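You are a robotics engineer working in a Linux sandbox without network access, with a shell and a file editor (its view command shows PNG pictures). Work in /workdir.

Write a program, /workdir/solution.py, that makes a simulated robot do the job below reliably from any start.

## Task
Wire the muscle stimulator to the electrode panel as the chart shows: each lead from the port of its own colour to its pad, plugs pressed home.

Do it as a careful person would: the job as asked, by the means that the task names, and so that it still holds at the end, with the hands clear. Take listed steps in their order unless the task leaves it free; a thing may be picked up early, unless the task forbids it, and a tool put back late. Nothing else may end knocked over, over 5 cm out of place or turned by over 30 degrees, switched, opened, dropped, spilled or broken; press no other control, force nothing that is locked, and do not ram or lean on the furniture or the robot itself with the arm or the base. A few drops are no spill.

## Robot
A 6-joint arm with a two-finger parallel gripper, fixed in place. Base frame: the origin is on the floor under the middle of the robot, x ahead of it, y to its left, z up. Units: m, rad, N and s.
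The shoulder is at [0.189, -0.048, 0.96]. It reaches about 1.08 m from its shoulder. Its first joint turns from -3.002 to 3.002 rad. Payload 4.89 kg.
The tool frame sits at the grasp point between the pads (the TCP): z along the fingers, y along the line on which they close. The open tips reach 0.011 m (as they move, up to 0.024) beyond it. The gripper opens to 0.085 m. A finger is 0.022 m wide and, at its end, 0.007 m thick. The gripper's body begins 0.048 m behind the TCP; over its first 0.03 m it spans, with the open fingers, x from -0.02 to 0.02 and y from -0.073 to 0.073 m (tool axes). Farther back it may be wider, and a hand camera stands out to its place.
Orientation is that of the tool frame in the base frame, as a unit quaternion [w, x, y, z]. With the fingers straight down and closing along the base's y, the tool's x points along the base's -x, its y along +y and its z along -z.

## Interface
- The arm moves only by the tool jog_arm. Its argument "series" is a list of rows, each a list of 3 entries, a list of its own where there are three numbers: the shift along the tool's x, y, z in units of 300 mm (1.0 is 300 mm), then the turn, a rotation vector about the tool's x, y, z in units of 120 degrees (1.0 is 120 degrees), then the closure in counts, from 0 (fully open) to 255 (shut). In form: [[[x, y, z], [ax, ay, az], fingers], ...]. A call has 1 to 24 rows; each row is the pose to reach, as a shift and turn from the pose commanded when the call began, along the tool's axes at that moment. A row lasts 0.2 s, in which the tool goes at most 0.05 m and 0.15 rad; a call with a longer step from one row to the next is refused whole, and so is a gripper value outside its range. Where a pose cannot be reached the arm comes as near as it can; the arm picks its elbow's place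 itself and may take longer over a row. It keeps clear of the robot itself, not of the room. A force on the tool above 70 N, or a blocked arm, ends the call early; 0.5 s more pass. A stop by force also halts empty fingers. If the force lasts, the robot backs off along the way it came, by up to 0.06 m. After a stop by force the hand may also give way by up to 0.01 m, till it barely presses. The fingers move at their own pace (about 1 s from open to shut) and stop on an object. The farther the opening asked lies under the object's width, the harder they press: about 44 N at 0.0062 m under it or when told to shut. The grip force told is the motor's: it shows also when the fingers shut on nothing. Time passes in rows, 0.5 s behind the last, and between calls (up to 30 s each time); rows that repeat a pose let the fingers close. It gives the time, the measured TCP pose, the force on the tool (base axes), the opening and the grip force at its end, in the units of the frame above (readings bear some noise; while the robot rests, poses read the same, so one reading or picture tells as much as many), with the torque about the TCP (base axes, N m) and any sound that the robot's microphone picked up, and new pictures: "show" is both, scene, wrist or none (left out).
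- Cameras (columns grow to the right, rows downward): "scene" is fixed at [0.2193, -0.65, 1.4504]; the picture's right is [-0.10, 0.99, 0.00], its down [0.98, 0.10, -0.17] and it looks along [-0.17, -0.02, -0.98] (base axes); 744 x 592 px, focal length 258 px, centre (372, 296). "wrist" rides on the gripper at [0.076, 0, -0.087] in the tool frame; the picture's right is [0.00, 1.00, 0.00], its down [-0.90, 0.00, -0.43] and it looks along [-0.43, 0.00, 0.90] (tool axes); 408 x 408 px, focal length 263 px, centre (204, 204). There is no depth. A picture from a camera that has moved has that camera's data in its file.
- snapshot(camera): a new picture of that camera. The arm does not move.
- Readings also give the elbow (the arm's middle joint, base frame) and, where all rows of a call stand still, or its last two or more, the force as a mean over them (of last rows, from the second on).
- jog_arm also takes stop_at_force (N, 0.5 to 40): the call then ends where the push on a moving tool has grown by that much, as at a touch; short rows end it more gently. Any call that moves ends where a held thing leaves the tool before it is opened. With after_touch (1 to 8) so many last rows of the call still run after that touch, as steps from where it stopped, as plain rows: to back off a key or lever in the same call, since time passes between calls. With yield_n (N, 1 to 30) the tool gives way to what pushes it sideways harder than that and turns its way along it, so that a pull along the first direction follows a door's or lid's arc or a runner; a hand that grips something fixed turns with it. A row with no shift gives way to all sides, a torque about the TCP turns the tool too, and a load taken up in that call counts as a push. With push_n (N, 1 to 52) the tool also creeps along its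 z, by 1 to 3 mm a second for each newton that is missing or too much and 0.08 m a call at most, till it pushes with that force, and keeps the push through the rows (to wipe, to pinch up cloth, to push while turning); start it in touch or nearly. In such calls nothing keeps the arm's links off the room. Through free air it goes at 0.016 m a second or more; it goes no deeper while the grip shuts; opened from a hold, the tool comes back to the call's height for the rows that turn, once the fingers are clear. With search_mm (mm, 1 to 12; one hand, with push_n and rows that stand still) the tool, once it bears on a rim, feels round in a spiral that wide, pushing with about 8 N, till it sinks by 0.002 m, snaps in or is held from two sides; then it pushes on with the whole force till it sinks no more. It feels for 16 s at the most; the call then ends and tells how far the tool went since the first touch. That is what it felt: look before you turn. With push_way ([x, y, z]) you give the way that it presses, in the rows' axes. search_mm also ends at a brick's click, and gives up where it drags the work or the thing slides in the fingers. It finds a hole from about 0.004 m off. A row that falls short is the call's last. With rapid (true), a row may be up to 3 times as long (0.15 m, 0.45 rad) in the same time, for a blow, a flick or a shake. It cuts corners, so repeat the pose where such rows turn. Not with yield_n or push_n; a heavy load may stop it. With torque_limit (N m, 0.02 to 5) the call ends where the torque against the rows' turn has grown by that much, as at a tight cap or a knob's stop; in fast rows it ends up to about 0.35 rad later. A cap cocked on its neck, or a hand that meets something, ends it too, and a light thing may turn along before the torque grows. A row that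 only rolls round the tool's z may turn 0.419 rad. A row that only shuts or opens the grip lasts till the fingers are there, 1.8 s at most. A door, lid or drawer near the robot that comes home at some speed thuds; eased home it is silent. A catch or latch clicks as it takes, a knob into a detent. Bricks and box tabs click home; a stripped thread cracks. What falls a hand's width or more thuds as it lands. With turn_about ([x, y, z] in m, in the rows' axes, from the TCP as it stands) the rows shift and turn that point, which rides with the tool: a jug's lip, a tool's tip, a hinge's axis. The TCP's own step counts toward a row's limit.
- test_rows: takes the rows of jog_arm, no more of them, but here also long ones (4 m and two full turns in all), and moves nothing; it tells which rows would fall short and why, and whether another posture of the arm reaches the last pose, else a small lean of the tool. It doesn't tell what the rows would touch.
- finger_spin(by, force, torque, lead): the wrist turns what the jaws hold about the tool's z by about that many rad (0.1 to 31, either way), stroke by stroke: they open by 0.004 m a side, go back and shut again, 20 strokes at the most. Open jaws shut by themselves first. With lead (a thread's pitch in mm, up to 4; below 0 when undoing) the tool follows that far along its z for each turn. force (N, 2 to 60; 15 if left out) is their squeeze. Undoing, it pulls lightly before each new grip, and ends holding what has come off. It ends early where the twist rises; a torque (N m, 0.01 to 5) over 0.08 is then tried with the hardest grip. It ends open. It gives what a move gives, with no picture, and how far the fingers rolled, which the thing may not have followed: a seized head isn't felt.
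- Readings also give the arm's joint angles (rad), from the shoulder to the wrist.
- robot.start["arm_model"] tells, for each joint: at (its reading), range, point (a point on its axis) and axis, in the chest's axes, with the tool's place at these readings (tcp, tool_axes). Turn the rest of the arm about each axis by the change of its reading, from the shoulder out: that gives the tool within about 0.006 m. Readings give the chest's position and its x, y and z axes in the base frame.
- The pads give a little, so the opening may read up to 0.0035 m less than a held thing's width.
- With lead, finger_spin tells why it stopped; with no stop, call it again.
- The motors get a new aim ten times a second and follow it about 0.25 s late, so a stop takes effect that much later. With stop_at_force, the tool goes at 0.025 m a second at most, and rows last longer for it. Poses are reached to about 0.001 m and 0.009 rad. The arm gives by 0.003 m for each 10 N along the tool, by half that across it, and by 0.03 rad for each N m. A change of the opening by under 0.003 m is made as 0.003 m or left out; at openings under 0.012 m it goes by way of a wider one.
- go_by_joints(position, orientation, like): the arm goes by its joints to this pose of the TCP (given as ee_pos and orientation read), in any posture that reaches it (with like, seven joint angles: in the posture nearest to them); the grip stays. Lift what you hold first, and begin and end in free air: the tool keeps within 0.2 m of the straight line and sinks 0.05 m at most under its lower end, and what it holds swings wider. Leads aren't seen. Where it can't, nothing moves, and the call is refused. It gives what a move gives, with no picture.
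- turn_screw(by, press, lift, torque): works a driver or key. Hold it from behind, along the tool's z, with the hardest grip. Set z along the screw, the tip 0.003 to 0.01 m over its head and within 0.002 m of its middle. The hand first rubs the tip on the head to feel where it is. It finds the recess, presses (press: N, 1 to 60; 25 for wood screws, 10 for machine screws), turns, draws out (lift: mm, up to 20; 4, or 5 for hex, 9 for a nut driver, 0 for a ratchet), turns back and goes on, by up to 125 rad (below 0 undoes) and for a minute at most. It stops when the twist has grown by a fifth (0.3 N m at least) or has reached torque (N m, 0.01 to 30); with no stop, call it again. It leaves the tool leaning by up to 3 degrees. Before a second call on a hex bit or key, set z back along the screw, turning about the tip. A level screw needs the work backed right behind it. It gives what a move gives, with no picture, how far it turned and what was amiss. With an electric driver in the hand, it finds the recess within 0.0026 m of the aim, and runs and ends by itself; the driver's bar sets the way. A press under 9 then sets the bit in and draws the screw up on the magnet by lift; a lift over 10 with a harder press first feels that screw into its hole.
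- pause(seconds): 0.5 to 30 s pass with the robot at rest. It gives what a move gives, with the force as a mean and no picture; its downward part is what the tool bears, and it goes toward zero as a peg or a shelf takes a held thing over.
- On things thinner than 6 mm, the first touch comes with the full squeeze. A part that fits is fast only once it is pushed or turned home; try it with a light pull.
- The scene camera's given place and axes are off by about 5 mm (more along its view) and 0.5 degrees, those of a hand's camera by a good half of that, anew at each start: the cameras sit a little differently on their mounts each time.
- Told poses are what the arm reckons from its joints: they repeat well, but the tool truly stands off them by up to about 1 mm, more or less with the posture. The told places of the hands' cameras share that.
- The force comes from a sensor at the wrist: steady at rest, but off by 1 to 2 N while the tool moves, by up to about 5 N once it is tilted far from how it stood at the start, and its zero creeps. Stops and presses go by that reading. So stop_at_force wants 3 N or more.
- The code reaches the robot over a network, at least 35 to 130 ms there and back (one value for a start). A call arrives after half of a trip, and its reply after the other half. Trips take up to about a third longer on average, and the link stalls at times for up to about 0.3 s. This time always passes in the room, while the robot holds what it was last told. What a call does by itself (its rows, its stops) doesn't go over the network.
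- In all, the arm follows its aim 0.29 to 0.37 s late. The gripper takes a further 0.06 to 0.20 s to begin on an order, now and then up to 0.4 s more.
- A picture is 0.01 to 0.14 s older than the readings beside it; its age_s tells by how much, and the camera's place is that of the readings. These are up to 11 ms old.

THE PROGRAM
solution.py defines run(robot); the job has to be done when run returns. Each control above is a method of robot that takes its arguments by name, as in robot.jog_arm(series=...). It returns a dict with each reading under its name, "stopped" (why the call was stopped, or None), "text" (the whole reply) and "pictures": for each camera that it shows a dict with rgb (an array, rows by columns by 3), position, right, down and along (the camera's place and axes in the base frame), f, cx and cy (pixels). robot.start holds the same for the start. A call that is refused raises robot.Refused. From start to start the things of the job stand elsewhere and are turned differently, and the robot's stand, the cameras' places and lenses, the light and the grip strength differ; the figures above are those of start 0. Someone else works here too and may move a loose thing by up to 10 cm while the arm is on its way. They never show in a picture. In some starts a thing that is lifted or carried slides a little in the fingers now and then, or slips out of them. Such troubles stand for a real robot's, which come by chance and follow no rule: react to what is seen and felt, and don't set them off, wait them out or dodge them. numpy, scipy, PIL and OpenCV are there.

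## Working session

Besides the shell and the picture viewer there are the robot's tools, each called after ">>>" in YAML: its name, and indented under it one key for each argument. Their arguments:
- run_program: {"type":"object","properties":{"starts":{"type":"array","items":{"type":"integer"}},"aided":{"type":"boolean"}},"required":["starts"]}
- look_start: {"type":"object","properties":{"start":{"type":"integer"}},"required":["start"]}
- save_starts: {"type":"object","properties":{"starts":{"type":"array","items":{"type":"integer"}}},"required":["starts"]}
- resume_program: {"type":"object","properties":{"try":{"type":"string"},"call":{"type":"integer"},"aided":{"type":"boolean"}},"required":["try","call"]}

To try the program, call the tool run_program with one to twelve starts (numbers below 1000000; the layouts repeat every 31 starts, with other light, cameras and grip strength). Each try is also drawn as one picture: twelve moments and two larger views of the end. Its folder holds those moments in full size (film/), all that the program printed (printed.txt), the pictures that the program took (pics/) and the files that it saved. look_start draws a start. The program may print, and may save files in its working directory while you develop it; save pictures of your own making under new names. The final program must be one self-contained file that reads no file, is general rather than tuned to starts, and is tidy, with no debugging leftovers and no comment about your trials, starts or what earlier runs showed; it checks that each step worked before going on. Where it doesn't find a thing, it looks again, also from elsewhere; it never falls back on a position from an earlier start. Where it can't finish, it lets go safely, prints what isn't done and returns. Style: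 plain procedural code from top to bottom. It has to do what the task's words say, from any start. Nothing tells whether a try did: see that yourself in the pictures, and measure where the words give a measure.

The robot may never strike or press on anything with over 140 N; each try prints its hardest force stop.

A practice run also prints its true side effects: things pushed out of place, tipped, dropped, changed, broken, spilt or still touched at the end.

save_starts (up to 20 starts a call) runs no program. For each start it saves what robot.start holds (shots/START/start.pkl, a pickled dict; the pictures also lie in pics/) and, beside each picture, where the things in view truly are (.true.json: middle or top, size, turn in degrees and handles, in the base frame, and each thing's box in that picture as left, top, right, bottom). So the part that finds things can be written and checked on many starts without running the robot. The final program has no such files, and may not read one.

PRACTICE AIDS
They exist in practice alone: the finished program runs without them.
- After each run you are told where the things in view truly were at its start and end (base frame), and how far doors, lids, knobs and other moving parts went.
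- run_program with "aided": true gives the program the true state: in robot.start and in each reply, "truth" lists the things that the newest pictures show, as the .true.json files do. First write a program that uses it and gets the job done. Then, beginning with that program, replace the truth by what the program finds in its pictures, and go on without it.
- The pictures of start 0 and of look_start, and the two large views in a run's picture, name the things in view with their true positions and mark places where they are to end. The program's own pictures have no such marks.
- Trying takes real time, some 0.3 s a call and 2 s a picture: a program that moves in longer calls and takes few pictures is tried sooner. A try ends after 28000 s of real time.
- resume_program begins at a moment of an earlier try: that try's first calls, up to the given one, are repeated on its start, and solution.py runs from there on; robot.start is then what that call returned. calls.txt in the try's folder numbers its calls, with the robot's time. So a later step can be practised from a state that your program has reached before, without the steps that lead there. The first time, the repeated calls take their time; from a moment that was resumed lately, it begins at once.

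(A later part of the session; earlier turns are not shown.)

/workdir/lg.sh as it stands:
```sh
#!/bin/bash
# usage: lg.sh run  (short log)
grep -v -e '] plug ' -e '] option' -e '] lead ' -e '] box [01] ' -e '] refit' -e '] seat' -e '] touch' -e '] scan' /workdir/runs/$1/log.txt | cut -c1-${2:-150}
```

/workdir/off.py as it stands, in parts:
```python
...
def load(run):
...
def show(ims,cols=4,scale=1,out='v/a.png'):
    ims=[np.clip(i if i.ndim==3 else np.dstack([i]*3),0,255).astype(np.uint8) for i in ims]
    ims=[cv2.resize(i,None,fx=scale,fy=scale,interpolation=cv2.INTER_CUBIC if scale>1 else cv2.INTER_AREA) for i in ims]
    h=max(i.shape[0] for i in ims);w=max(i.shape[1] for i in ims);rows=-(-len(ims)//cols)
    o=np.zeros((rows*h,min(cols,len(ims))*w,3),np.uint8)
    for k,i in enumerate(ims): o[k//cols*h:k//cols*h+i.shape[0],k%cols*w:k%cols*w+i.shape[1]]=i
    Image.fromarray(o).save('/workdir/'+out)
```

View /workdir/v/a.png

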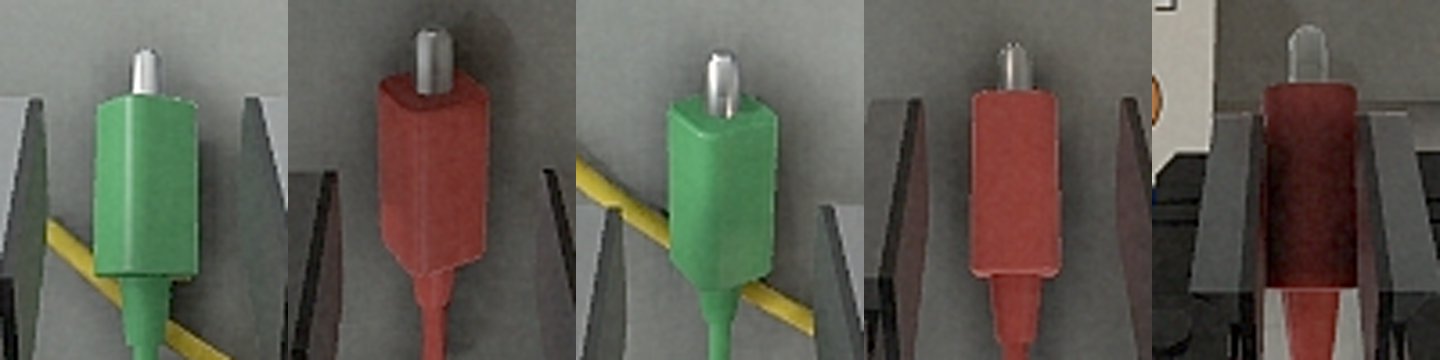

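```bash
cd /workdir && ./lg.sh 018_start6 130 | awk -F'[][]' '$2>24 && $2<160' | head -60; grep -n -B12 -A1 'home 0.001[3-9]' runs/018_start9/log.txt | cut -c1-130 | grep -v -e refit -e seat
```

```text
[28] CHOICE 1 (0, 1) (0.61, (0.026), -0.18, 0.0022, (9.4))
[28] shift namespace(lean=0.01, gap=(0.021), skew=0.0, lift=0.0022, price=(4.389132479086176))
[36] BLOCKED [-0.0006  0.0003  0.0034  0.0034  0.0046] [0.2, 0.3, 0.6] stopped in row 2: the force on the tool changed by as much 
[46] CHOICE 1 (0, 1) (0.61, (0.026), -0.18, 0.0022, (9.4))
[46] shift namespace(lean=0.01, gap=(0.021), skew=0.0, lift=0.0022, price=(4.238794369290198))
[54] BLOCKED [-0.0003  0.0003  0.0037  0.0053 -0.0011] [-0.4, 0.4, 0.3] stopped in row 2: the force on the tool changed by as much
[64] CHOICE 4 (0, 4) (0.785, (0.027), 0.0, 0.0022, (0.0))
[73] gap 0.0136 25.7 [-0.1, 1.0, -0.4]
[74] approach -6.5 turn 0.0 run-up 0.0 2
[77] hover [-0.0013 -0.003   0.    ] slide -0.0005 0.15 [-0.0038  0.      0.0247]
[80] probe 0 0 0.0119 [0.0, -0.4, 11.6]
[83] probe 3 0 0.0123 [-2.1, -0.2, 11.5]
[86] probe -3 0 0.0121 [-1.6, -0.3, 12.0]
[89] probe 6 0 0.0115 [-1.2, 0.5, 11.3]
[92] probe -6 0 0.0121 [-1.7, -0.1, 10.1]
[95] probe 0 2.5 0.0121 [-2.1, -0.9, 10.7]
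[98] probe 0 -2.5 0.012 [-1.3, 0.1, 10.8]
[101] probe 9 0 0.0098 [-1.7, -1.0, 8.5]
[102] pushed 0.0025 True [-2.5, -0.9, 16.8] 0.0136
[108] collar 0.0067 [0.2, -0.8, 3.2]
[109] loaded 0.0031 False [-3.3, 1.1, 29.9] 0.0067
[110] home 0.0032 [-0.6, -2.0, 5.3] 0.0067
[113] COMB -1 0.0035 [-0.4, -0.7, 4.6]
[118] collar 0.0067 [-0.2, -1.5, 3.2]
[119] loaded 0.0032 False [-0.9, 1.3, 30.8] 0.0067
[120] home 0.0033 [1.8, -1.3, 5.9] 0.0067
[123] COMB 1 0.0037 [-1.0, -2.2, 4.0]
[128] collar 0.0067 [-0.4, -1.5, 3.4]
[129] loaded 0.0033 False [-2.6, 0.3, 30.4] 0.0067
[130] home 0.0034 [0.4, -1.5, 5.6] 0.0067
[133] COMB -1 0.0038 [-0.6, -1.5, 4.0]
[138] collar 0.0067 [0.4, -1.0, 3.0]
[139] loaded 0.0033 False [-2.1, 1.1, 30.0] 0.0067
[140] home 0.0034 [-0.3, -1.3, 6.0] 0.0067
[143] COMB 1 0.0038 [0.0, -1.3, 4.1]
[148] collar 0.0064 [0.2, -1.1, 3.8]
[149] loaded 0.0035 False [-1.9, 0.4, 30.0] 0.0067
[150] home 0.0035 [-0.1, -1.1, 4.9] 0.0067
[154] PULLED OUT 0.0141 [1.9, -0.7, -6.0]
[156] FAILED
64-[57] CHOICE 2 (1, 0) (0.785, (0.027), 0.0, 0.0022, (0.0))
67-[66] gap 0.0136 25.7 [-1.4, 1.1, 0.9]
69-[67] approach 0.2 turn 0.0 run-up 0.0 2
70-[69] hover False slide 0.001 0.17 [-0.0033  0.      0.0249]
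71-[72] probe 0 0 0.0067 [0.3, 1.8, 8.7]
72-[73] pushed 0.0022 True [1.7, 3.8, 19.7] 0.0136
73-[78] touch 0.0025 0.0099
74-[79] collar 0.0071 [1.0, 0.8, 2.6]
75-[80] loaded 0.0011 False [1.2, 0.7, 29.0] 0.0071
76:[81] home 0.0016 [2.7, 0.4, 5.1] 0.0071
77-[86] box 0 (0.85, ([-0.0006, -0.0001,  0.    ]), (0.001), [0, 1, 3, 4])
```

```bash
cd /workdir && grep mount runs/018_*/log.txt | cut -c1-150; python3 - <<'E'
from off import *
for run in ('018_start6','018_start9'):
    calls,V=load(run); seen={}
    for i in list(V)[:25]:
        for t in V[i].truth:
            if ('stimul' in t['name'] or 'panel' in t['name']) and t['name'] not in seen: seen[t['name']]=t; print(i,t)
calls,V=load('018_start6')
show([255*(V[i].rgb/255)**0.8 for i in list(V)[2:14]],4,0.95)
E
```

```text
runs/018_start0/log.txt:[18] mount [-0.0017 -0.0008  0.0004 -0.0009  0.0008  0.0017] 0.7391519393941793 0.11353792593014969
runs/018_start11/log.txt:[16] mount [ 0.0039 -0.0006  0.0025  0.003   0.005   0.0009] 0.7411006192542854 0.14068809417199726
runs/018_start3/log.txt:[19] mount [-0.0022  0.0012  0.0016 -0.0001 -0.0025 -0.0015] 0.7392094234175246 0.09276935149310453
runs/018_start6/log.txt:[17] mount [ 0.0017 -0.0008 -0.0079  0.0009 -0.0066 -0.0039] 0.7377431905136814 0.2262761448925673
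runs/018_start7/log.txt:[14] mount [-0.0006 -0.0001 -0.0012  0.0015  0.001   0.0009] 0.7394425129910772 0.07752874826555396
runs/018_start8/log.txt:[14] mount [-0.001   0.0014  0.0021 -0.0038  0.0004  0.0013] 0.7405708932792938 0.10007174741324598
runs/018_start9/log.txt:[14] mount [-0.0004 -0.0007  0.0005 -0.0002  0.0017  0.0002] 0.7400987262182679 0.11276389010172698
7 {'name': 'muscle stimulator', 'centre': [0.693, -0.61, 0.762], 'size': [0.24, 0.09, 0.045], 'yaw': -174.0, 'tilt': 0, 'foot_top_z': [0.74, 0.785]}
13 {'name': 'back electrode panel', 'centre': [0.418, -0.649, 0.756], 'size': [0.25, 0.125, 0.032], 'yaw': -178.0, 'tilt': 0, 'foot_top_z': [0.74, 0.772]}
4 {'name': 'muscle stimulator', 'centre': [0.639, -0.555, 0.762], 'size': [0.24, 0.09, 0.045], 'yaw': -175.0, 'tilt': 0, 'foot_top_z': [0.74, 0.785]}
12 {'name': 'back electrode panel', 'centre': [0.364, -0.575, 0.756], 'size': [0.25, 0.125, 0.032], 'yaw': 175.0, 'tilt': 0, 'foot_top_z': [0.74, 0.772]}
```

View /workdir/v/a.png

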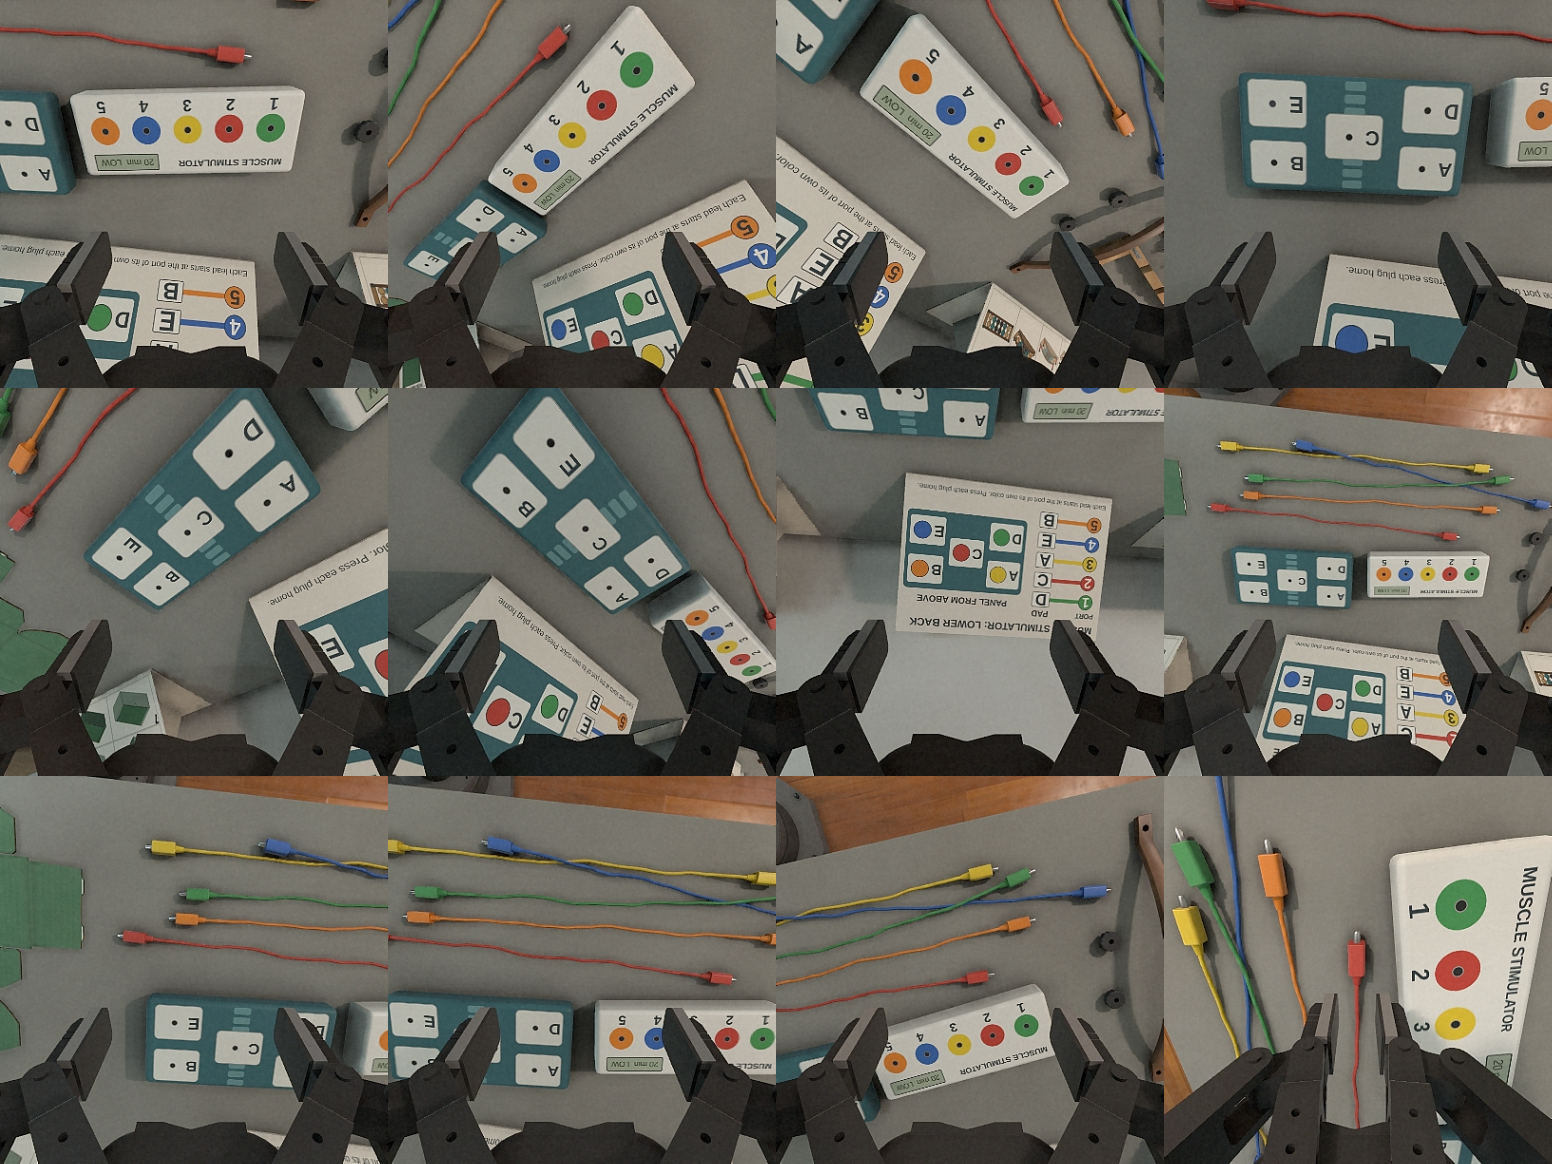

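```bash
cd /workdir && ./lg.sh 018_start11 130 | grep -v -e '] touch' -e '] collar' -e '] loaded' -e 'approach' | awk -F'[][]' '$2>55 && $2<470' | sed 's/namespace//' | head -120 | grep -v 'probe [-0-9. ]* 0.0\(09\|10\)'
```

```text
[58] probe 0 2.5 0.0085 [0.0, -2.4, 7.2]
[70] probe 0 0 0.0084 [-5.8, -1.7, 7.8]
[73] FAILED
[86] CHOICE 3 (0, 3) (0.785, (0.027), 0.0, 0.0022, (0.0))
[95] gap 0.0136 22.5 [1.4, 1.2, 2.2]
[99] hover [0.0001 0.0018 0.    ] slide 0.0005 0.14 [-0.0039  0.      0.0243]
[102] probe 0 0 0.008 [-3.3, -1.3, 7.5]
[117] probe 0 2.5 0.0086 [0.1, -1.7, 6.9]
[129] probe 0 0 0.0081 [-3.9, -1.2, 6.9]
[130] pushed 0.0054 False [-6.7, 0.2, 23.2] 0.0136
[132] sideways 0.0006 [-9.8, 1.2, 3.3]
[140] home 0.0002 [-2.8, -1.8, 5.0] 0.0071
[147] CHOICE 3 (1, 4) None
[147] shift (lean=0.35, gap=(0.027000000000000003), skew=3.141592653589793, lift=0.0052, price=(4.9114536183552495))
[156] gap 0.0136 22.7 [-0.7, 0.2, 0.9]
[157] place [ 0.0589 -0.0113 -0.0015  0.      0.    ]
[166] CHOICE 3 (1, 4) (0.785, (0.027), 0.0, 0.0022, (0.0))
[175] gap 0.0136 23.1 [1.2, -1.7, 0.5]
[178] hover [0.0001 0.001  0.    ] slide 0.001 0.14 [-0.0038  0.      0.0242]
[184] probe 3 0 0.0086 [-3.1, -1.3, 6.2]
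[185] pushed 0.0012 True [-5.6, 2.0, 14.2] 0.0136
[193] home -0.0008 [-3.3, -1.7, 2.5] 0.008
[204] CHOICE 2 (0, 2) None
[204] shift (lean=0.35, gap=(0.021000000000000005), skew=3.141592653589793, lift=0.0022, price=(4.991037111658231))
[214] gap 0.0144 23.4 [-1.4, -1.0, 0.4]
[215] place [-0.0257  0.0253 -0.0001  0.      0.    ]
[229] CHOICE 2 (0, 2) (0.785, (0.027), 0.0, 0.0022, (0.6))
[240] gap 0.0153 23.0 [2.6, 1.1, 1.1]
[244] hover [0.0003 0.0014 0.    ] slide 0.001 0.16 [-0.0038  0.      0.0241]
[247] probe 0 0 0.011 [-5.0, -0.1, 10.4]
[262] probe 0 2.5 0.0111 [-4.8, 0.0, 10.1]
[268] probe 9 0 0.011 [-4.8, -0.2, 10.8]
[271] probe -9 0 0.0126 [-4.3, -0.4, 10.3]
[274] probe 0 0 0.0128 [-4.8, -0.3, 10.1]
[277] FAILED
[290] CHOICE 2 (0, 2) (0.785, (0.027), 0.0, 0.0022, (0.3))
[290] shift (lean=0.01, gap=(0.027), skew=0.0, lift=0.0022, price=(0.0))
[299] gap 0.0155 23.0 [0.3, 0.3, -0.1]
[310] CHOICE 2 (1, 0) (0.7, (0.027), 0.0, 0.0052, (2.5))
[321] gap 0.0136 22.6 [1.6, -0.9, 0.2]
[325] hover [0.0002 0.0005 0.    ] slide 0.001 0.18 [-0.0043  0.      0.0264]
[328] probe 0 0 0.011 [-4.2, -0.3, 10.6]
[331] probe 3 0 0.0089 [-3.6, -1.2, 7.1]
[332] pushed 0.0013 True [-4.7, -0.2, 14.8] 0.0136
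[340] home -0.0009 [-4.6, -0.3, 5.5] 0.0076
[347] CHOICE 2 (0, 2) (0.785, (0.027), 0.0, 0.0022, (0.3))
[358] gap 0.014 23.1 [3.2, 1.0, 0.5]
[361] hover [0.0003 0.0013 0.    ] slide 0.0015 0.16 [-0.0032  0.      0.0244]
[364] probe 0 0 0.0111 [-4.5, -0.5, 10.6]
[367] probe 3 0 0.0088 [-4.4, -0.3, 6.8]
[368] pushed 0.0016 True [-5.9, 1.2, 18.4] 0.0136
[376] home -0.0004 [-3.3, 1.2, 4.5] 0.0076
[387] CHOICE 4 (0, 4) (0.785, (0.027), 0.0, 0.0052, (1.5))
[387] travel 2.0 3
[399] gap 0.0136 22.5 [0.8, 1.4, 1.3]
[403] hover [0.0003 0.0012 0.    ] slide 0.001 0.15 [-0.0061  0.      0.0273]
[409] probe 3 0 0.0079 [-1.5, 0.1, 8.4]
[410] pushed 0.0011 True [-2.4, 1.1, 17.0] 0.0136
[418] home -0.0009 [-3.7, -1.8, 5.1] 0.008
[429] CHOICE 4 (1, 1) None
[429] shift None
[434] CHOICE 4 (1, 1) None
[434] shift None
[434] pinch 16.8 [ 0.4106 -0.4297  0.7661  3.2479  0.    ]
[435] travel 1.7 3
[448] CHOICE 4 (1, 1) None
[448] shift None
[453] CHOICE 4 (1, 1) None
[453] shift None
[468] PULLED OUT 0.0136 [0.8, -3.2, -8.2]
```

```bash
cd /workdir && ls && wc -l parts/* && cat parts/a_head* parts/b_boxes*
```

```text
__pycache__
build.sh
devwrap.py
lg.sh
lib.py
mont.py
off.py
parts
pics
res.py
runs
sh.py
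shots
solution.py
src.py
start0
t1.py
t2.py
t3.py
t4.py
t5.py
tr.py
v
  252 parts/a_head.py
  253 parts/b_boxes.py
  185 parts/c_plugs.py
  136 parts/d_room.py
  599 parts/e_work.py
   20 parts/z_run.py
 1445 total
"""Wire the muscle stimulator to the electrode panel as the chart shows.

The hand camera finds the two boxes, calibrates itself on their sockets and reads the chart.  Each plug is
taken off the table with the hand leaning back, so that a quarter turn stands it upright over its socket.
A hand pose is [x, y, z, heading, pitch]: the heading points to the camera's side of the hand, the fingers
lean towards it by the pitch, and they always close along a level line.
"""
import itertools
from types import SimpleNamespace

import cv2
import numpy as np
from scipy import ndimage, optimize, sparse, spatial
from scipy.sparse.csgraph import dijkstra
from scipy.spatial.transform import Rotation

UP = np.array([0.0, 0.0, 1.0])

# The arm and its hand
ARM_BASE = np.array([0.06, 0.0, 0.96])
UPPER_ARM, FOREARM, ARM_OFFSET, WRIST_LINK, HAND_LENGTH = 0.425, 0.392, 0.134, 0.1, 0.242
CAMERA_AT = np.array([0.076, 0.0, -0.087])
CAMERA_TILT = 0.445
PAD_TIP, PAD_HALF_WIDTH = 0.024, 0.011
OPEN, SHUT = 0, 255

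# The boxes, in their own axes (to the right, to the back)
STIMULATOR = SimpleNamespace(
    name="stimulator", half=(0.12, 0.045), height=0.045,
    holes=np.array([[0.044 * k, -0.007] for k in range(-2, 3)]))
PANEL = SimpleNamespace(
    name="panel", half=(0.125, 0.0625), height=0.032,
    holes=np.array([[-0.077, 0.031], [0.087, 0.031], [0.005, 0.0], [-0.077, -0.031], [0.087, -0.031]]))
PAD_NAMES = "ABCDE"

# A plug, from its body's middle
BODY_HALF, PLUG_HALF, PIN_LENGTH, COLLAR_LENGTH = 0.014, 0.007, 0.010, 0.010
LEAD_LENGTH, LEAD_RADIUS = 0.42, 0.002
HOME_WITHIN = 0.0017

# Fruitless tries in a row after which a lead is left alone
MOST_TRIES = 11

# What the program knows at present
S = SimpleNamespace()


class GiveUp(Exception):
    """The job cannot be carried on."""


# ---------------------------------------------------------------- geometry

def unit(v):
    return np.asarray(v, float) / np.linalg.norm(v)


def level(angle):
    return np.array([np.cos(angle), np.sin(angle), 0.0])


def bearing(v):
    return np.arctan2(v[1], v[0])


def wrap(angle):
    return (angle + np.pi) % (2 * np.pi) - np.pi


def circle(radius):
    return radius * np.array([level(angle) for angle in np.linspace(0, 2 * np.pi, 20, endpoint=False)])


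def axes(pose):
    """The tool's axes as columns."""
    h, c, s = level(pose[3]), np.cos(pose[4]), np.sin(pose[4])
    return np.column_stack([c * h + s * UP, [h[1], -h[0], 0.0], s * h - c * UP])


def shifted(pose, by):
    return np.r_[pose[:3] + by, pose[3:]]


def arm_posture(pose):
    """Joint angles and the places of the wrist's joints, or None out of reach."""
    R = axes(pose)
    z = R[:, 2]
    wrist = pose[:3] - HAND_LENGTH * z
    reach = np.hypot(*(wrist - ARM_BASE)[:2])
    if reach < 2 * ARM_OFFSET:
        return None
    pan = bearing(wrist - ARM_BASE) - np.arcsin(ARM_OFFSET / reach)
    out, side = level(pan), level(pan + np.pi / 2)
    link = unit(np.cross(z, side))
    knuckle = wrist - WRIST_LINK * link
    r, h = (knuckle - ARM_BASE) @ out, knuckle[2] - ARM_BASE[2]
    cosine = (r * r + h * h - UPPER_ARM ** 2 - FOREARM ** 2) / (2 * UPPER_ARM * FOREARM)
    if abs(cosine) > 0.98:
        return None
    elbow = np.arccos(cosine)
    shoulder = np.arctan2(r, h) - np.arctan2(FOREARM * np.sin(elbow), UPPER_ARM + FOREARM * cosine)
    joints = np.array([pan, shoulder, elbow, shoulder + elbow + np.arctan2(link[2], link @ out),
                       np.arccos(z @ side), np.arctan2(R[:, 0] @ np.cross(link, z), -R[:, 0] @ link)])
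    if (joints < S.joint_range[:, 0] + 0.02).any() or (joints > S.joint_range[:, 1] - 0.02).any():
        return None
    elbow_at = ARM_BASE + UPPER_ARM * (np.sin(shoulder) * out + np.cos(shoulder) * UP)
    return SimpleNamespace(joints=joints, wrist=wrist, knuckle=knuckle, side=side, elbow=elbow_at)


def unwound(pose):
    """The pose with its heading counted from straight away from the robot, which the wrist cannot pass."""
    wrist = pose[:3] - HAND_LENGTH * axes(pose)[:, 2] - ARM_BASE
    pan = bearing(wrist) - np.arcsin(min(1.0, ARM_OFFSET / np.hypot(wrist[0], wrist[1])))
    return np.r_[pose[:3], pan + (pose[3] - pan) % (2 * np.pi), pose[4]]


def line(start, end, step=0.04, turn=0.12):
    """Poses from the start to the end, a row apart."""
    start, end = unwound(start), unwound(end)
    count = max(np.linalg.norm(end[:3] - start[:3]) / step, np.linalg.norm(end[3:] - start[3:]) / turn, 1)
    return list(np.linspace(start, end, int(np.ceil(count)) + 1)[1:])


# ---------------------------------------------------------------- moving

def tool():
    """The measured place and axes of the tool."""
    w, x, y, z = S.reading["orientation"]
    return np.array(S.reading["ee_pos"], float), Rotation.from_quat([x, y, z, w]).as_matrix()


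def here():
    place, R = tool()
    heading = bearing(R[:, 1]) + np.pi / 2
    return np.r_[place, heading, np.arctan2(R[:, 2] @ level(heading), -R[2, 2])]


def jog(rows, **options):
    S.reading = S.robot.jog_arm(series=rows, **options)
    return S.reading


def follow(poses, **options):
    """Run through the poses; False if the arm was stopped on the way."""
    for first in range(0, len(poses), 20):
        place, R = tool()
        rows = [[list(R.T @ (pose[:3] - place) / 0.3),
                 list(Rotation.from_matrix(R.T @ axes(pose)).as_rotvec() / np.radians(120)), S.grip]
                for pose in poses[first:first + 20]]
        if jog(rows, **options)["stopped"] or "out of reach" in S.reading["text"]:
            return False
    return True


def route(start, *stops, step=0.04):
    poses = []
    for stop in stops:
        poses += line(poses[-1] if poses else start, stop, step)
    return poses


def move(*stops, step=0.04, **options):
    poses = route(here(), *stops, step=step)
    return follow(poses + poses[-1:], **options)


def set_grip(count):
    S.grip = count
    jog([[[0, 0, 0], [0, 0, 0], count]])


def grip_for(gap):
    return int(round(np.interp(gap, [0.0, 0.0163, 0.0284, 0.085], [255, 205, 170, 0])))


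# ---------------------------------------------------------------- pictures

def snapshot():
    picture = S.robot.snapshot(camera="wrist")["pictures"]["wrist"]
    return SimpleNamespace(
        rgb=np.asarray(picture["rgb"], np.float32), f=picture["f"], centre=np.array([picture["cx"], picture["cy"]]),
        told_place=np.array(picture["position"], float), gap=S.reading["finger_gap"], tool=tool(),
        told_axes=np.column_stack([picture[k] for k in ("right", "down", "along")]))


def camera(view, mount=None):
    """The camera's place and axes, corrected for how it sits on its mount."""
    mount = S.mount if mount is None else mount
    return view.told_place + view.told_axes @ mount[:3], view.told_axes @ Rotation.from_rotvec(mount[3:]).as_matrix()


def project(view, points, mount=None):
    """Column and row of each point."""
    place, R = camera(view, mount)
    local = (points - place) @ R
    return view.centre - 0.5 + view.f * local[..., :2] / np.maximum(local[..., 2:], 1e-3)


def on_plane(view, pixels, height):
    """Where the pixels' rays meet a level plane."""
    place, R = camera(view)
    pixels = (np.asarray(pixels, float) + 0.5 - view.centre) / view.f
    rays = np.concatenate([pixels, np.ones_like(pixels[..., :1])], -1) @ R.T
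    return place + rays * (height - place[2]) / np.minimum(rays[..., 2:], -0.05)


def sample(view, image, points):
    """The image's values at a grid of points, and where these are in the picture and not behind the fingers."""
    pixels = project(view, points).astype(np.float32)
    values = cv2.remap(image, pixels, None, cv2.INTER_LINEAR, borderMode=cv2.BORDER_REPLICATE)
    return values, cv2.remap(unhidden(view), pixels, None, cv2.INTER_NEAREST) > 0


def plane_grid(origin, yaw, half_x, half_y, cell):
    """A level grid of points: columns along the yaw, rows to its left."""
    nx, ny = int(round(half_x / cell)), int(round(half_y / cell))
    x, y = np.meshgrid(np.arange(-nx, nx + 1) * cell, np.arange(-ny, ny + 1) * cell)
    return origin + x[..., None] * level(yaw) + y[..., None] * level(yaw + np.pi / 2)


def hand_blocks(gap):
    """The corners of the convex pieces that make up the fingers and the palm, in the tool's frame."""
    g = gap / 2
    tip = PAD_TIP - 0.013 * (gap / 0.085) ** 3
    elbow = 0.064 + 0.012 * gap / 0.085
    outlines = [(PAD_HALF_WIDTH, [(g, tip), (g + 0.007, tip), (g + 0.007, tip - 0.038), (g, tip - 0.038)]),
                (PAD_HALF_WIDTH, [(g + 0.007, tip - 0.006), (g + 0.0135, tip - 0.007), (g + 0.0135, tip - 0.04),
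                                  (g + 0.007, tip - 0.04)]),
                (0.0135, [(g + 0.007, tip - 0.037), (g + 0.027, tip - 0.046), (elbow, -0.066), (0.04, -0.08),
                          (0.02, -0.06)]),
                (0.0195, [(g, tip - 0.04), (g + 0.012, tip - 0.04), (0.02, -0.083), (0.007, -0.083)]),
                (0.018, [(0.0, -0.048), (0.022, -0.048), (0.04, -0.08), (0.0, -0.08)])]
    return [np.array([(x, side * y, z) for x in (-half, half) for y, z in outline])
            for half, outline in outlines for side in (-1, 1)]


def unhidden(view):
    """1 where the picture does not show the robot's own hand."""
    if not hasattr(view, "free"):
        view.free = np.ones(view.rgb.shape[:2], np.uint8)
        place, R = view.tool
        for block in hand_blocks(view.gap):
            outline = cv2.convexHull(np.round(project(view, place + block @ R.T)).astype(np.int32))
            cv2.fillConvexPoly(view.free, outline, 0)
    return view.free


def viewpoint(target, distance, heading, slant=0.0):
    """The pose whose camera sees the target above the fingers, from a slant on the heading's side."""
    pose = np.array([0.0, 0.0, 0.0, heading, CAMERA_TILT - 0.22 - slant])
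    eye = target + distance * (np.cos(slant) * UP + np.sin(slant) * level(heading))
    return shifted(pose, eye - axes(pose) @ CAMERA_AT)


# ---------------------------------------------------------------- the two boxes

def box_points(box, local):
    """Points on a box's top, from its own axes."""
    local = np.asarray(local, float)
    return box.top + local[..., :1] * level(box.yaw) + local[..., 1:2] * level(box.yaw + np.pi / 2)


def face_pattern(kind, cell):
    """How white and how colourful a box's top looks, with a rim of table around it."""
    x, y, _ = np.moveaxis(plane_grid(np.zeros(3), 0.0, kind.half[0] + 0.004, kind.half[1] + 0.004, cell / 3), -1, 0)

    def patch(at_x, at_y, half_x, half_y):
        return (abs(x - at_x) < half_x) & (abs(y - at_y) < half_y)

    face = np.full(x.shape + (2,), (0.4, 0.0), np.float32)
    face[patch(0, 0, *kind.half)] = (1.0, 0.0) if kind is STIMULATOR else (0.2, 0.25)
    if kind is STIMULATOR:
        face[patch(0.07, 0.029, 0.036, 0.01)] = (0.5, 0.1)
        face[patch(-0.048, 0.031, 0.06, 0.004)] = (0.6, 0.0)
    for hole_x, hole_y in kind.holes:
        if kind is STIMULATOR:
            face[np.hypot(x - hole_x, y - hole_y) < 0.015] = (0.2, 0.45)
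            face[patch(hole_x, hole_y - 0.025, 0.004, 0.006)] = (0.6, 0.0)
        else:
            face[patch(hole_x - 0.005, hole_y, 0.031, 0.024)] = (1.0, 0.0)
            face[patch(hole_x - 0.025, hole_y, 0.006, 0.007)] = (0.5, 0.0)
        face[np.hypot(x - hole_x, y - hole_y) < 0.003] = (0.1, 0.0)
    rows, columns = (2 * (n // 6) + 1 for n in x.shape)
    return cv2.resize(face, (columns, rows), interpolation=cv2.INTER_AREA)


def match_box(view, kind, around, span, yaws, cell=0.004):
    """The best match of a box's top on the level of the given point, within the span of it."""
    low, high = view.rgb.min(2), view.rgb.max(2)
    look = cv2.GaussianBlur(np.dstack([low, high - low]), (0, 0), 0.7)
    pattern = face_pattern(kind, cell)
    rows, columns = pattern.shape[:2]
    best = SimpleNamespace(kind=kind, score=-1.0, top=around, yaw=yaws[0])
    for yaw in yaws:
        grid = plane_grid(around, yaw, span + columns // 2 * cell, span + rows // 2 * cell, cell)
        values, seen = sample(view, look, grid)
        if not seen.any():
            continue
        values[~seen] = values[seen].mean(0)
        scores = cv2.matchTemplate(values, pattern, cv2.TM_CCOEFF_NORMED)
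        share = cv2.blur(seen.astype(np.float32), (columns, rows))[rows // 2:, columns // 2:]
        scores[share[:scores.shape[0], :scores.shape[1]] < 0.5] = -1
        _, score, _, (column, row) = cv2.minMaxLoc(scores)
        if score > best.score:
            best = SimpleNamespace(kind=kind, score=score, top=grid[row + rows // 2, column + columns // 2], yaw=yaw)
    return best


def find_holes(view, box):
    """The pixels of the open sockets that lie where the box is believed to have them, by their numbers."""
    found = {}
    for number, hole in enumerate(box_points(box, box.kind.holes)):
        grid = plane_grid(hole, box.yaw, 0.013, 0.013, 0.0005)
        values, seen = sample(view, view.rgb, grid)
        if not seen[10:-10, 10:-10].all():
            continue
        middle = np.median(values[seen], axis=0)
        shade = values @ middle / (middle @ middle)
        spot = cv2.GaussianBlur(shade, (0, 0), 3)[14:-14, 14:-14]
        row, column = np.add(np.unravel_index(spot.argmin(), spot.shape), 14)
        distance = np.linalg.norm(grid - grid[row, column], axis=-1)
        ring = shade[(distance > 0.0058) & (distance < 0.0075)]
        bright, dark = np.median(ring), spot.min()
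        if dark > 0.8 * bright or np.percentile(ring, 5) < bright - 0.4 * (bright - dark):
            continue
        weight = np.clip(bright - 0.25 * (bright - dark) - shade, 0, None) * (distance < 0.0055)
        found[number] = project(view, (grid * weight[..., None]).sum((0, 1)) / weight.sum())
    return found


def locate_box(view, guess, span, turn):
    """The box near a guess, placed by its sockets; None where the picture does not show it."""
    box = match_box(view, guess.kind, guess.top, span, guess.yaw + np.arange(-turn, turn + 0.01, 0.06))
    box = match_box(view, box.kind, box.top, 0.008, box.yaw + np.arange(-0.06, 0.07, 0.015), 0.002)
    if box.score < 0.45:
        return None
    box.holes = find_holes(view, box)
    if box.holes:
        seen = on_plane(view, list(box.holes.values()), box.top[2]) @ [1, 1j, 0]
        drawn = box.kind.holes[list(box.holes)] @ [1, 1j]
        if len(box.holes) > 1:
            box.yaw = np.angle(((seen - seen.mean()) * np.conj(drawn - drawn.mean())).sum())
        middle = seen.mean() - drawn.mean() * np.exp(1j * box.yaw)
        box.top = np.array([middle.real, middle.imag, box.top[2]])
    return box


def search_boxes():
    """Sweep the camera round the robot, and yield both boxes whenever it has seen one of them better."""
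    start = bearing(here()[:3] - ARM_BASE)
    found = {}
    for reach, swing in itertools.product((0.58, 0.4), (0.0, -0.6, 0.6, -1.2, 1.2, -1.8, 1.8, -2.4, 2.4)):
        pose = np.r_[ARM_BASE + reach * level(start + swing) + 0.2 * UP, start + swing + np.pi, 0.0]
        if arm_posture(pose) is None:
            continue
        now = here()
        pans = np.linspace(bearing(now[:3] - ARM_BASE), start + swing, 5)[1:]
        if not move(np.r_[now[:2], max(now[2], pose[2] - 0.05), now[3:]],
                    *[np.r_[ARM_BASE + reach * level(pan) + 0.2 * UP, pan + np.pi, 0.0] for pan in pans]):
            continue
        view, better = snapshot(), False
        for kind in (STIMULATOR, PANEL):
            ahead = pose[:3] + 0.15 * level(start + swing)
            yaws = np.arange(0, 2 * np.pi, 0.13)
            box = max((match_box(view, kind, np.r_[ahead[:2], height + kind.height], 0.45, yaws, 0.006)
                       for height in (0.68, 0.74, 0.8)), key=lambda b: b.score)
            box = max((match_box(view, kind, on_plane(view, project(view, box.top), box.top[2] + rise), 0.012,
                                 box.yaw + flip + np.arange(-0.1, 0.11, 0.025), 0.002)
                       for rise in np.arange(-0.03, 0.031, 0.01) for flip in (0, np.pi)), key=lambda b: b.score)
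            log("scan", kind.name, round(box.score, 2), box.top.round(3), round(box.yaw, 2))
            if box.score > (found[kind.name].score - 0.03 if kind.name in found else 0.58):
                found[kind.name], better = box, True
        if better and len(found) == 2 and np.linalg.norm(found["stimulator"].top - found["panel"].top) < 0.5:
            yield [found["stimulator"], found["panel"]]


def fit_mount(sightings):
    """The camera's mount, the table's height and the boxes' places that best explain the sockets seen."""
    def unpack(x):
        return [SimpleNamespace(kind=box.kind, top=np.r_[x[7 + 3 * k:9 + 3 * k], x[6] + box.kind.height],
                                yaw=x[9 + 3 * k]) for k, box in enumerate(S.boxes)]

    def misses(x):
        boxes = unpack(x)
        pixels = [project(view, box_points(boxes[k], boxes[k].kind.holes[list(holes)]), x[:6])
                  - np.array(list(holes.values())) for k, view, holes in sightings]
        return np.r_[np.concatenate(pixels).ravel(), x[:3] * 0.5 / 0.003, x[3:6] * 0.5 / 0.005]

    first = np.r_[S.mount, S.boxes[1].top[2] - PANEL.height, np.ravel([[*b.top[:2], b.yaw] for b in S.boxes])]
    fit = optimize.least_squares(misses, first, x_scale=0.001, loss="soft_l1", f_scale=0.7)
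    return fit.x[:6], fit.x[6], unpack(fit.x), np.sqrt(np.mean(fit.fun[:-6] ** 2))


def set_bench():
    """The middle of the two boxes on the table, and the way from there towards the robot's side."""
    first, second = S.boxes
    S.middle = np.r_[(first.top + second.top)[:2] / 2, S.table]
    along = np.angle(np.exp(2j * np.array([first.yaw, second.yaw, bearing(second.top - first.top)])).sum()) / 2
    S.front = min((along + np.pi / 2, along - np.pi / 2), key=lambda way: level(way) @ (S.middle - ARM_BASE))


def bench(right, ahead, up=0.0):
    """A point to the right of and in front of the boxes' middle."""
    return S.middle + right * level(S.front + np.pi / 2) + ahead * level(S.front) + up * UP


def socket(k, number):
    return box_points(S.boxes[k], S.boxes[k].kind.holes[number])


def sockets_of(colour):
    """A lead's port and pad, each as (box, number)."""
    return [(0, colour), (1, S.pads[colour])]


def free_sockets(colour):
    return [where for where in sockets_of(colour) if where not in S.filled]


def calibrate():
    """Look at the sockets from several sides, to learn the camera's mount, the table and the five colours."""
    for _ in range(2):
        sightings = []
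        for k, (turn, slant) in itertools.product((0, 1), ((0.0, 0.0), (-0.8, 0.45), (0.8, 0.45))):
            view = look(S.boxes[k].top, 0.28, S.front + turn, slant)
            box = view and locate_box(view, S.boxes[k], 0.12, 0.5)
            if box and len(box.holes) >= 4:
                S.boxes[k] = box
                sightings.append((k, view, box.holes))
        if len(sightings) >= 4 and {k for k, _, _ in sightings} == {0, 1}:
            mount, table, boxes, miss = fit_mount(sightings)
            log("mount", mount, table, miss)
            if miss < 0.4:
                S.mount, S.table, S.boxes = mount, table, boxes
                set_bench()
                discs = np.array([socket(0, number) + circle(0.009) for number in range(5)])
                shades = np.concatenate([sample(view, tint(view), discs)[0] for k, view, _ in sightings if k == 0], 1)
                S.palette = np.median(shades, axis=1) @ [1, 1j]
                return True
    return False


def find_bench():
    for S.boxes in search_boxes():
        S.table = max(box.top[2] - box.kind.height for box in S.boxes)
        set_bench()
        if calibrate():
            return
    raise GiveUp("the stimulator and the panel were not found")


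# ---------------------------------------------------------------- colours and the chart

def tint(view):
    """Each pixel's place on the colour wheel, with the light's cast taken out."""
    if not hasattr(view, "tint"):
        rgb = cv2.GaussianBlur(view.rgb, (0, 0), 0.6)
        for limit in (0.3, 0.12):
            high, low = rgb.max(2), rgb.min(2)
            grey = rgb[(high - low < limit * high) & (high > 45) & (low < 240)]
            if len(grey) > 500:
                rgb = rgb / np.median(grey / grey.mean(1, keepdims=True), axis=0)
        wheel = np.array([[1, 0], [-0.5, 0.866], [-0.5, -0.866]], np.float32)
        view.tint = rgb @ wheel / (rgb.max(2, keepdims=True) + 10)
    return view.tint


def colour_shares(shades):
    """How fully each pixel has each port's colour, from 0 to 1."""
    ratio = (shades @ [1, 1j])[..., None] / S.palette
    off = abs(np.angle(ratio))
    return (np.minimum(abs(ratio), 1) * (off <= np.minimum(off.min(-1, keepdims=True), 0.35))).astype(np.float32)


def chart_dots(view):
    """The pixels of the five coloured dots in the chart's drawing of the panel, or None."""
    shades = tint(view) @ [1, 1j]
    shares = colour_shares(tint(view))
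    teal = (abs(shades) > 0.2) & (abs(wrap(np.angle(shades) - np.radians(190))) < 0.35)
    for outline in cv2.findContours(teal.astype(np.uint8), cv2.RETR_EXTERNAL, cv2.CHAIN_APPROX_SIMPLE)[0]:
        drawing = cv2.fillConvexPoly(np.zeros(teal.shape, np.uint8), cv2.convexHull(outline), 1)
        if drawing.sum() < 1500:
            continue
        dots = [ndimage.binary_opening((shares[..., colour] > 0.6) & (drawing > 0), iterations=2)
                for colour in range(5)]
        if all(0.008 < dot.sum() / drawing.sum() < 0.06 and ndimage.label(dot)[1] == 1 for dot in dots):
            return np.array([ndimage.center_of_mass(dot)[::-1] for dot in dots])
    return None


def read_chart():
    """The pad of each colour."""
    for right, distance in ((0.05, 0.42), (0.2, 0.42), (-0.12, 0.42), (0.05, 0.55), (0.35, 0.5), (-0.3, 0.5)):
        view = look(bench(right, -0.16, 0.13), distance, S.front, 0.9)
        dots = chart_dots(view) if view else None
        if dots is None:
            continue
        rays = np.c_[(dots - view.centre) / view.f, np.ones(5)] @ camera(view)[1].T
        drawn = np.c_[rays @ level(S.front + np.pi / 2), rays[:, 2]] / (rays @ -level(S.front))[:, None]
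        drawn, holes = [(points - points.mean(0)) / points.std(0) for points in (drawn, PANEL.holes)]
        misses = spatial.distance.cdist(drawn, holes)
        colours, pads = optimize.linear_sum_assignment(misses)
        if misses[colours, pads].max() < 0.75:
            return pads.tolist()
    raise GiveUp("the chart could not be read")
```

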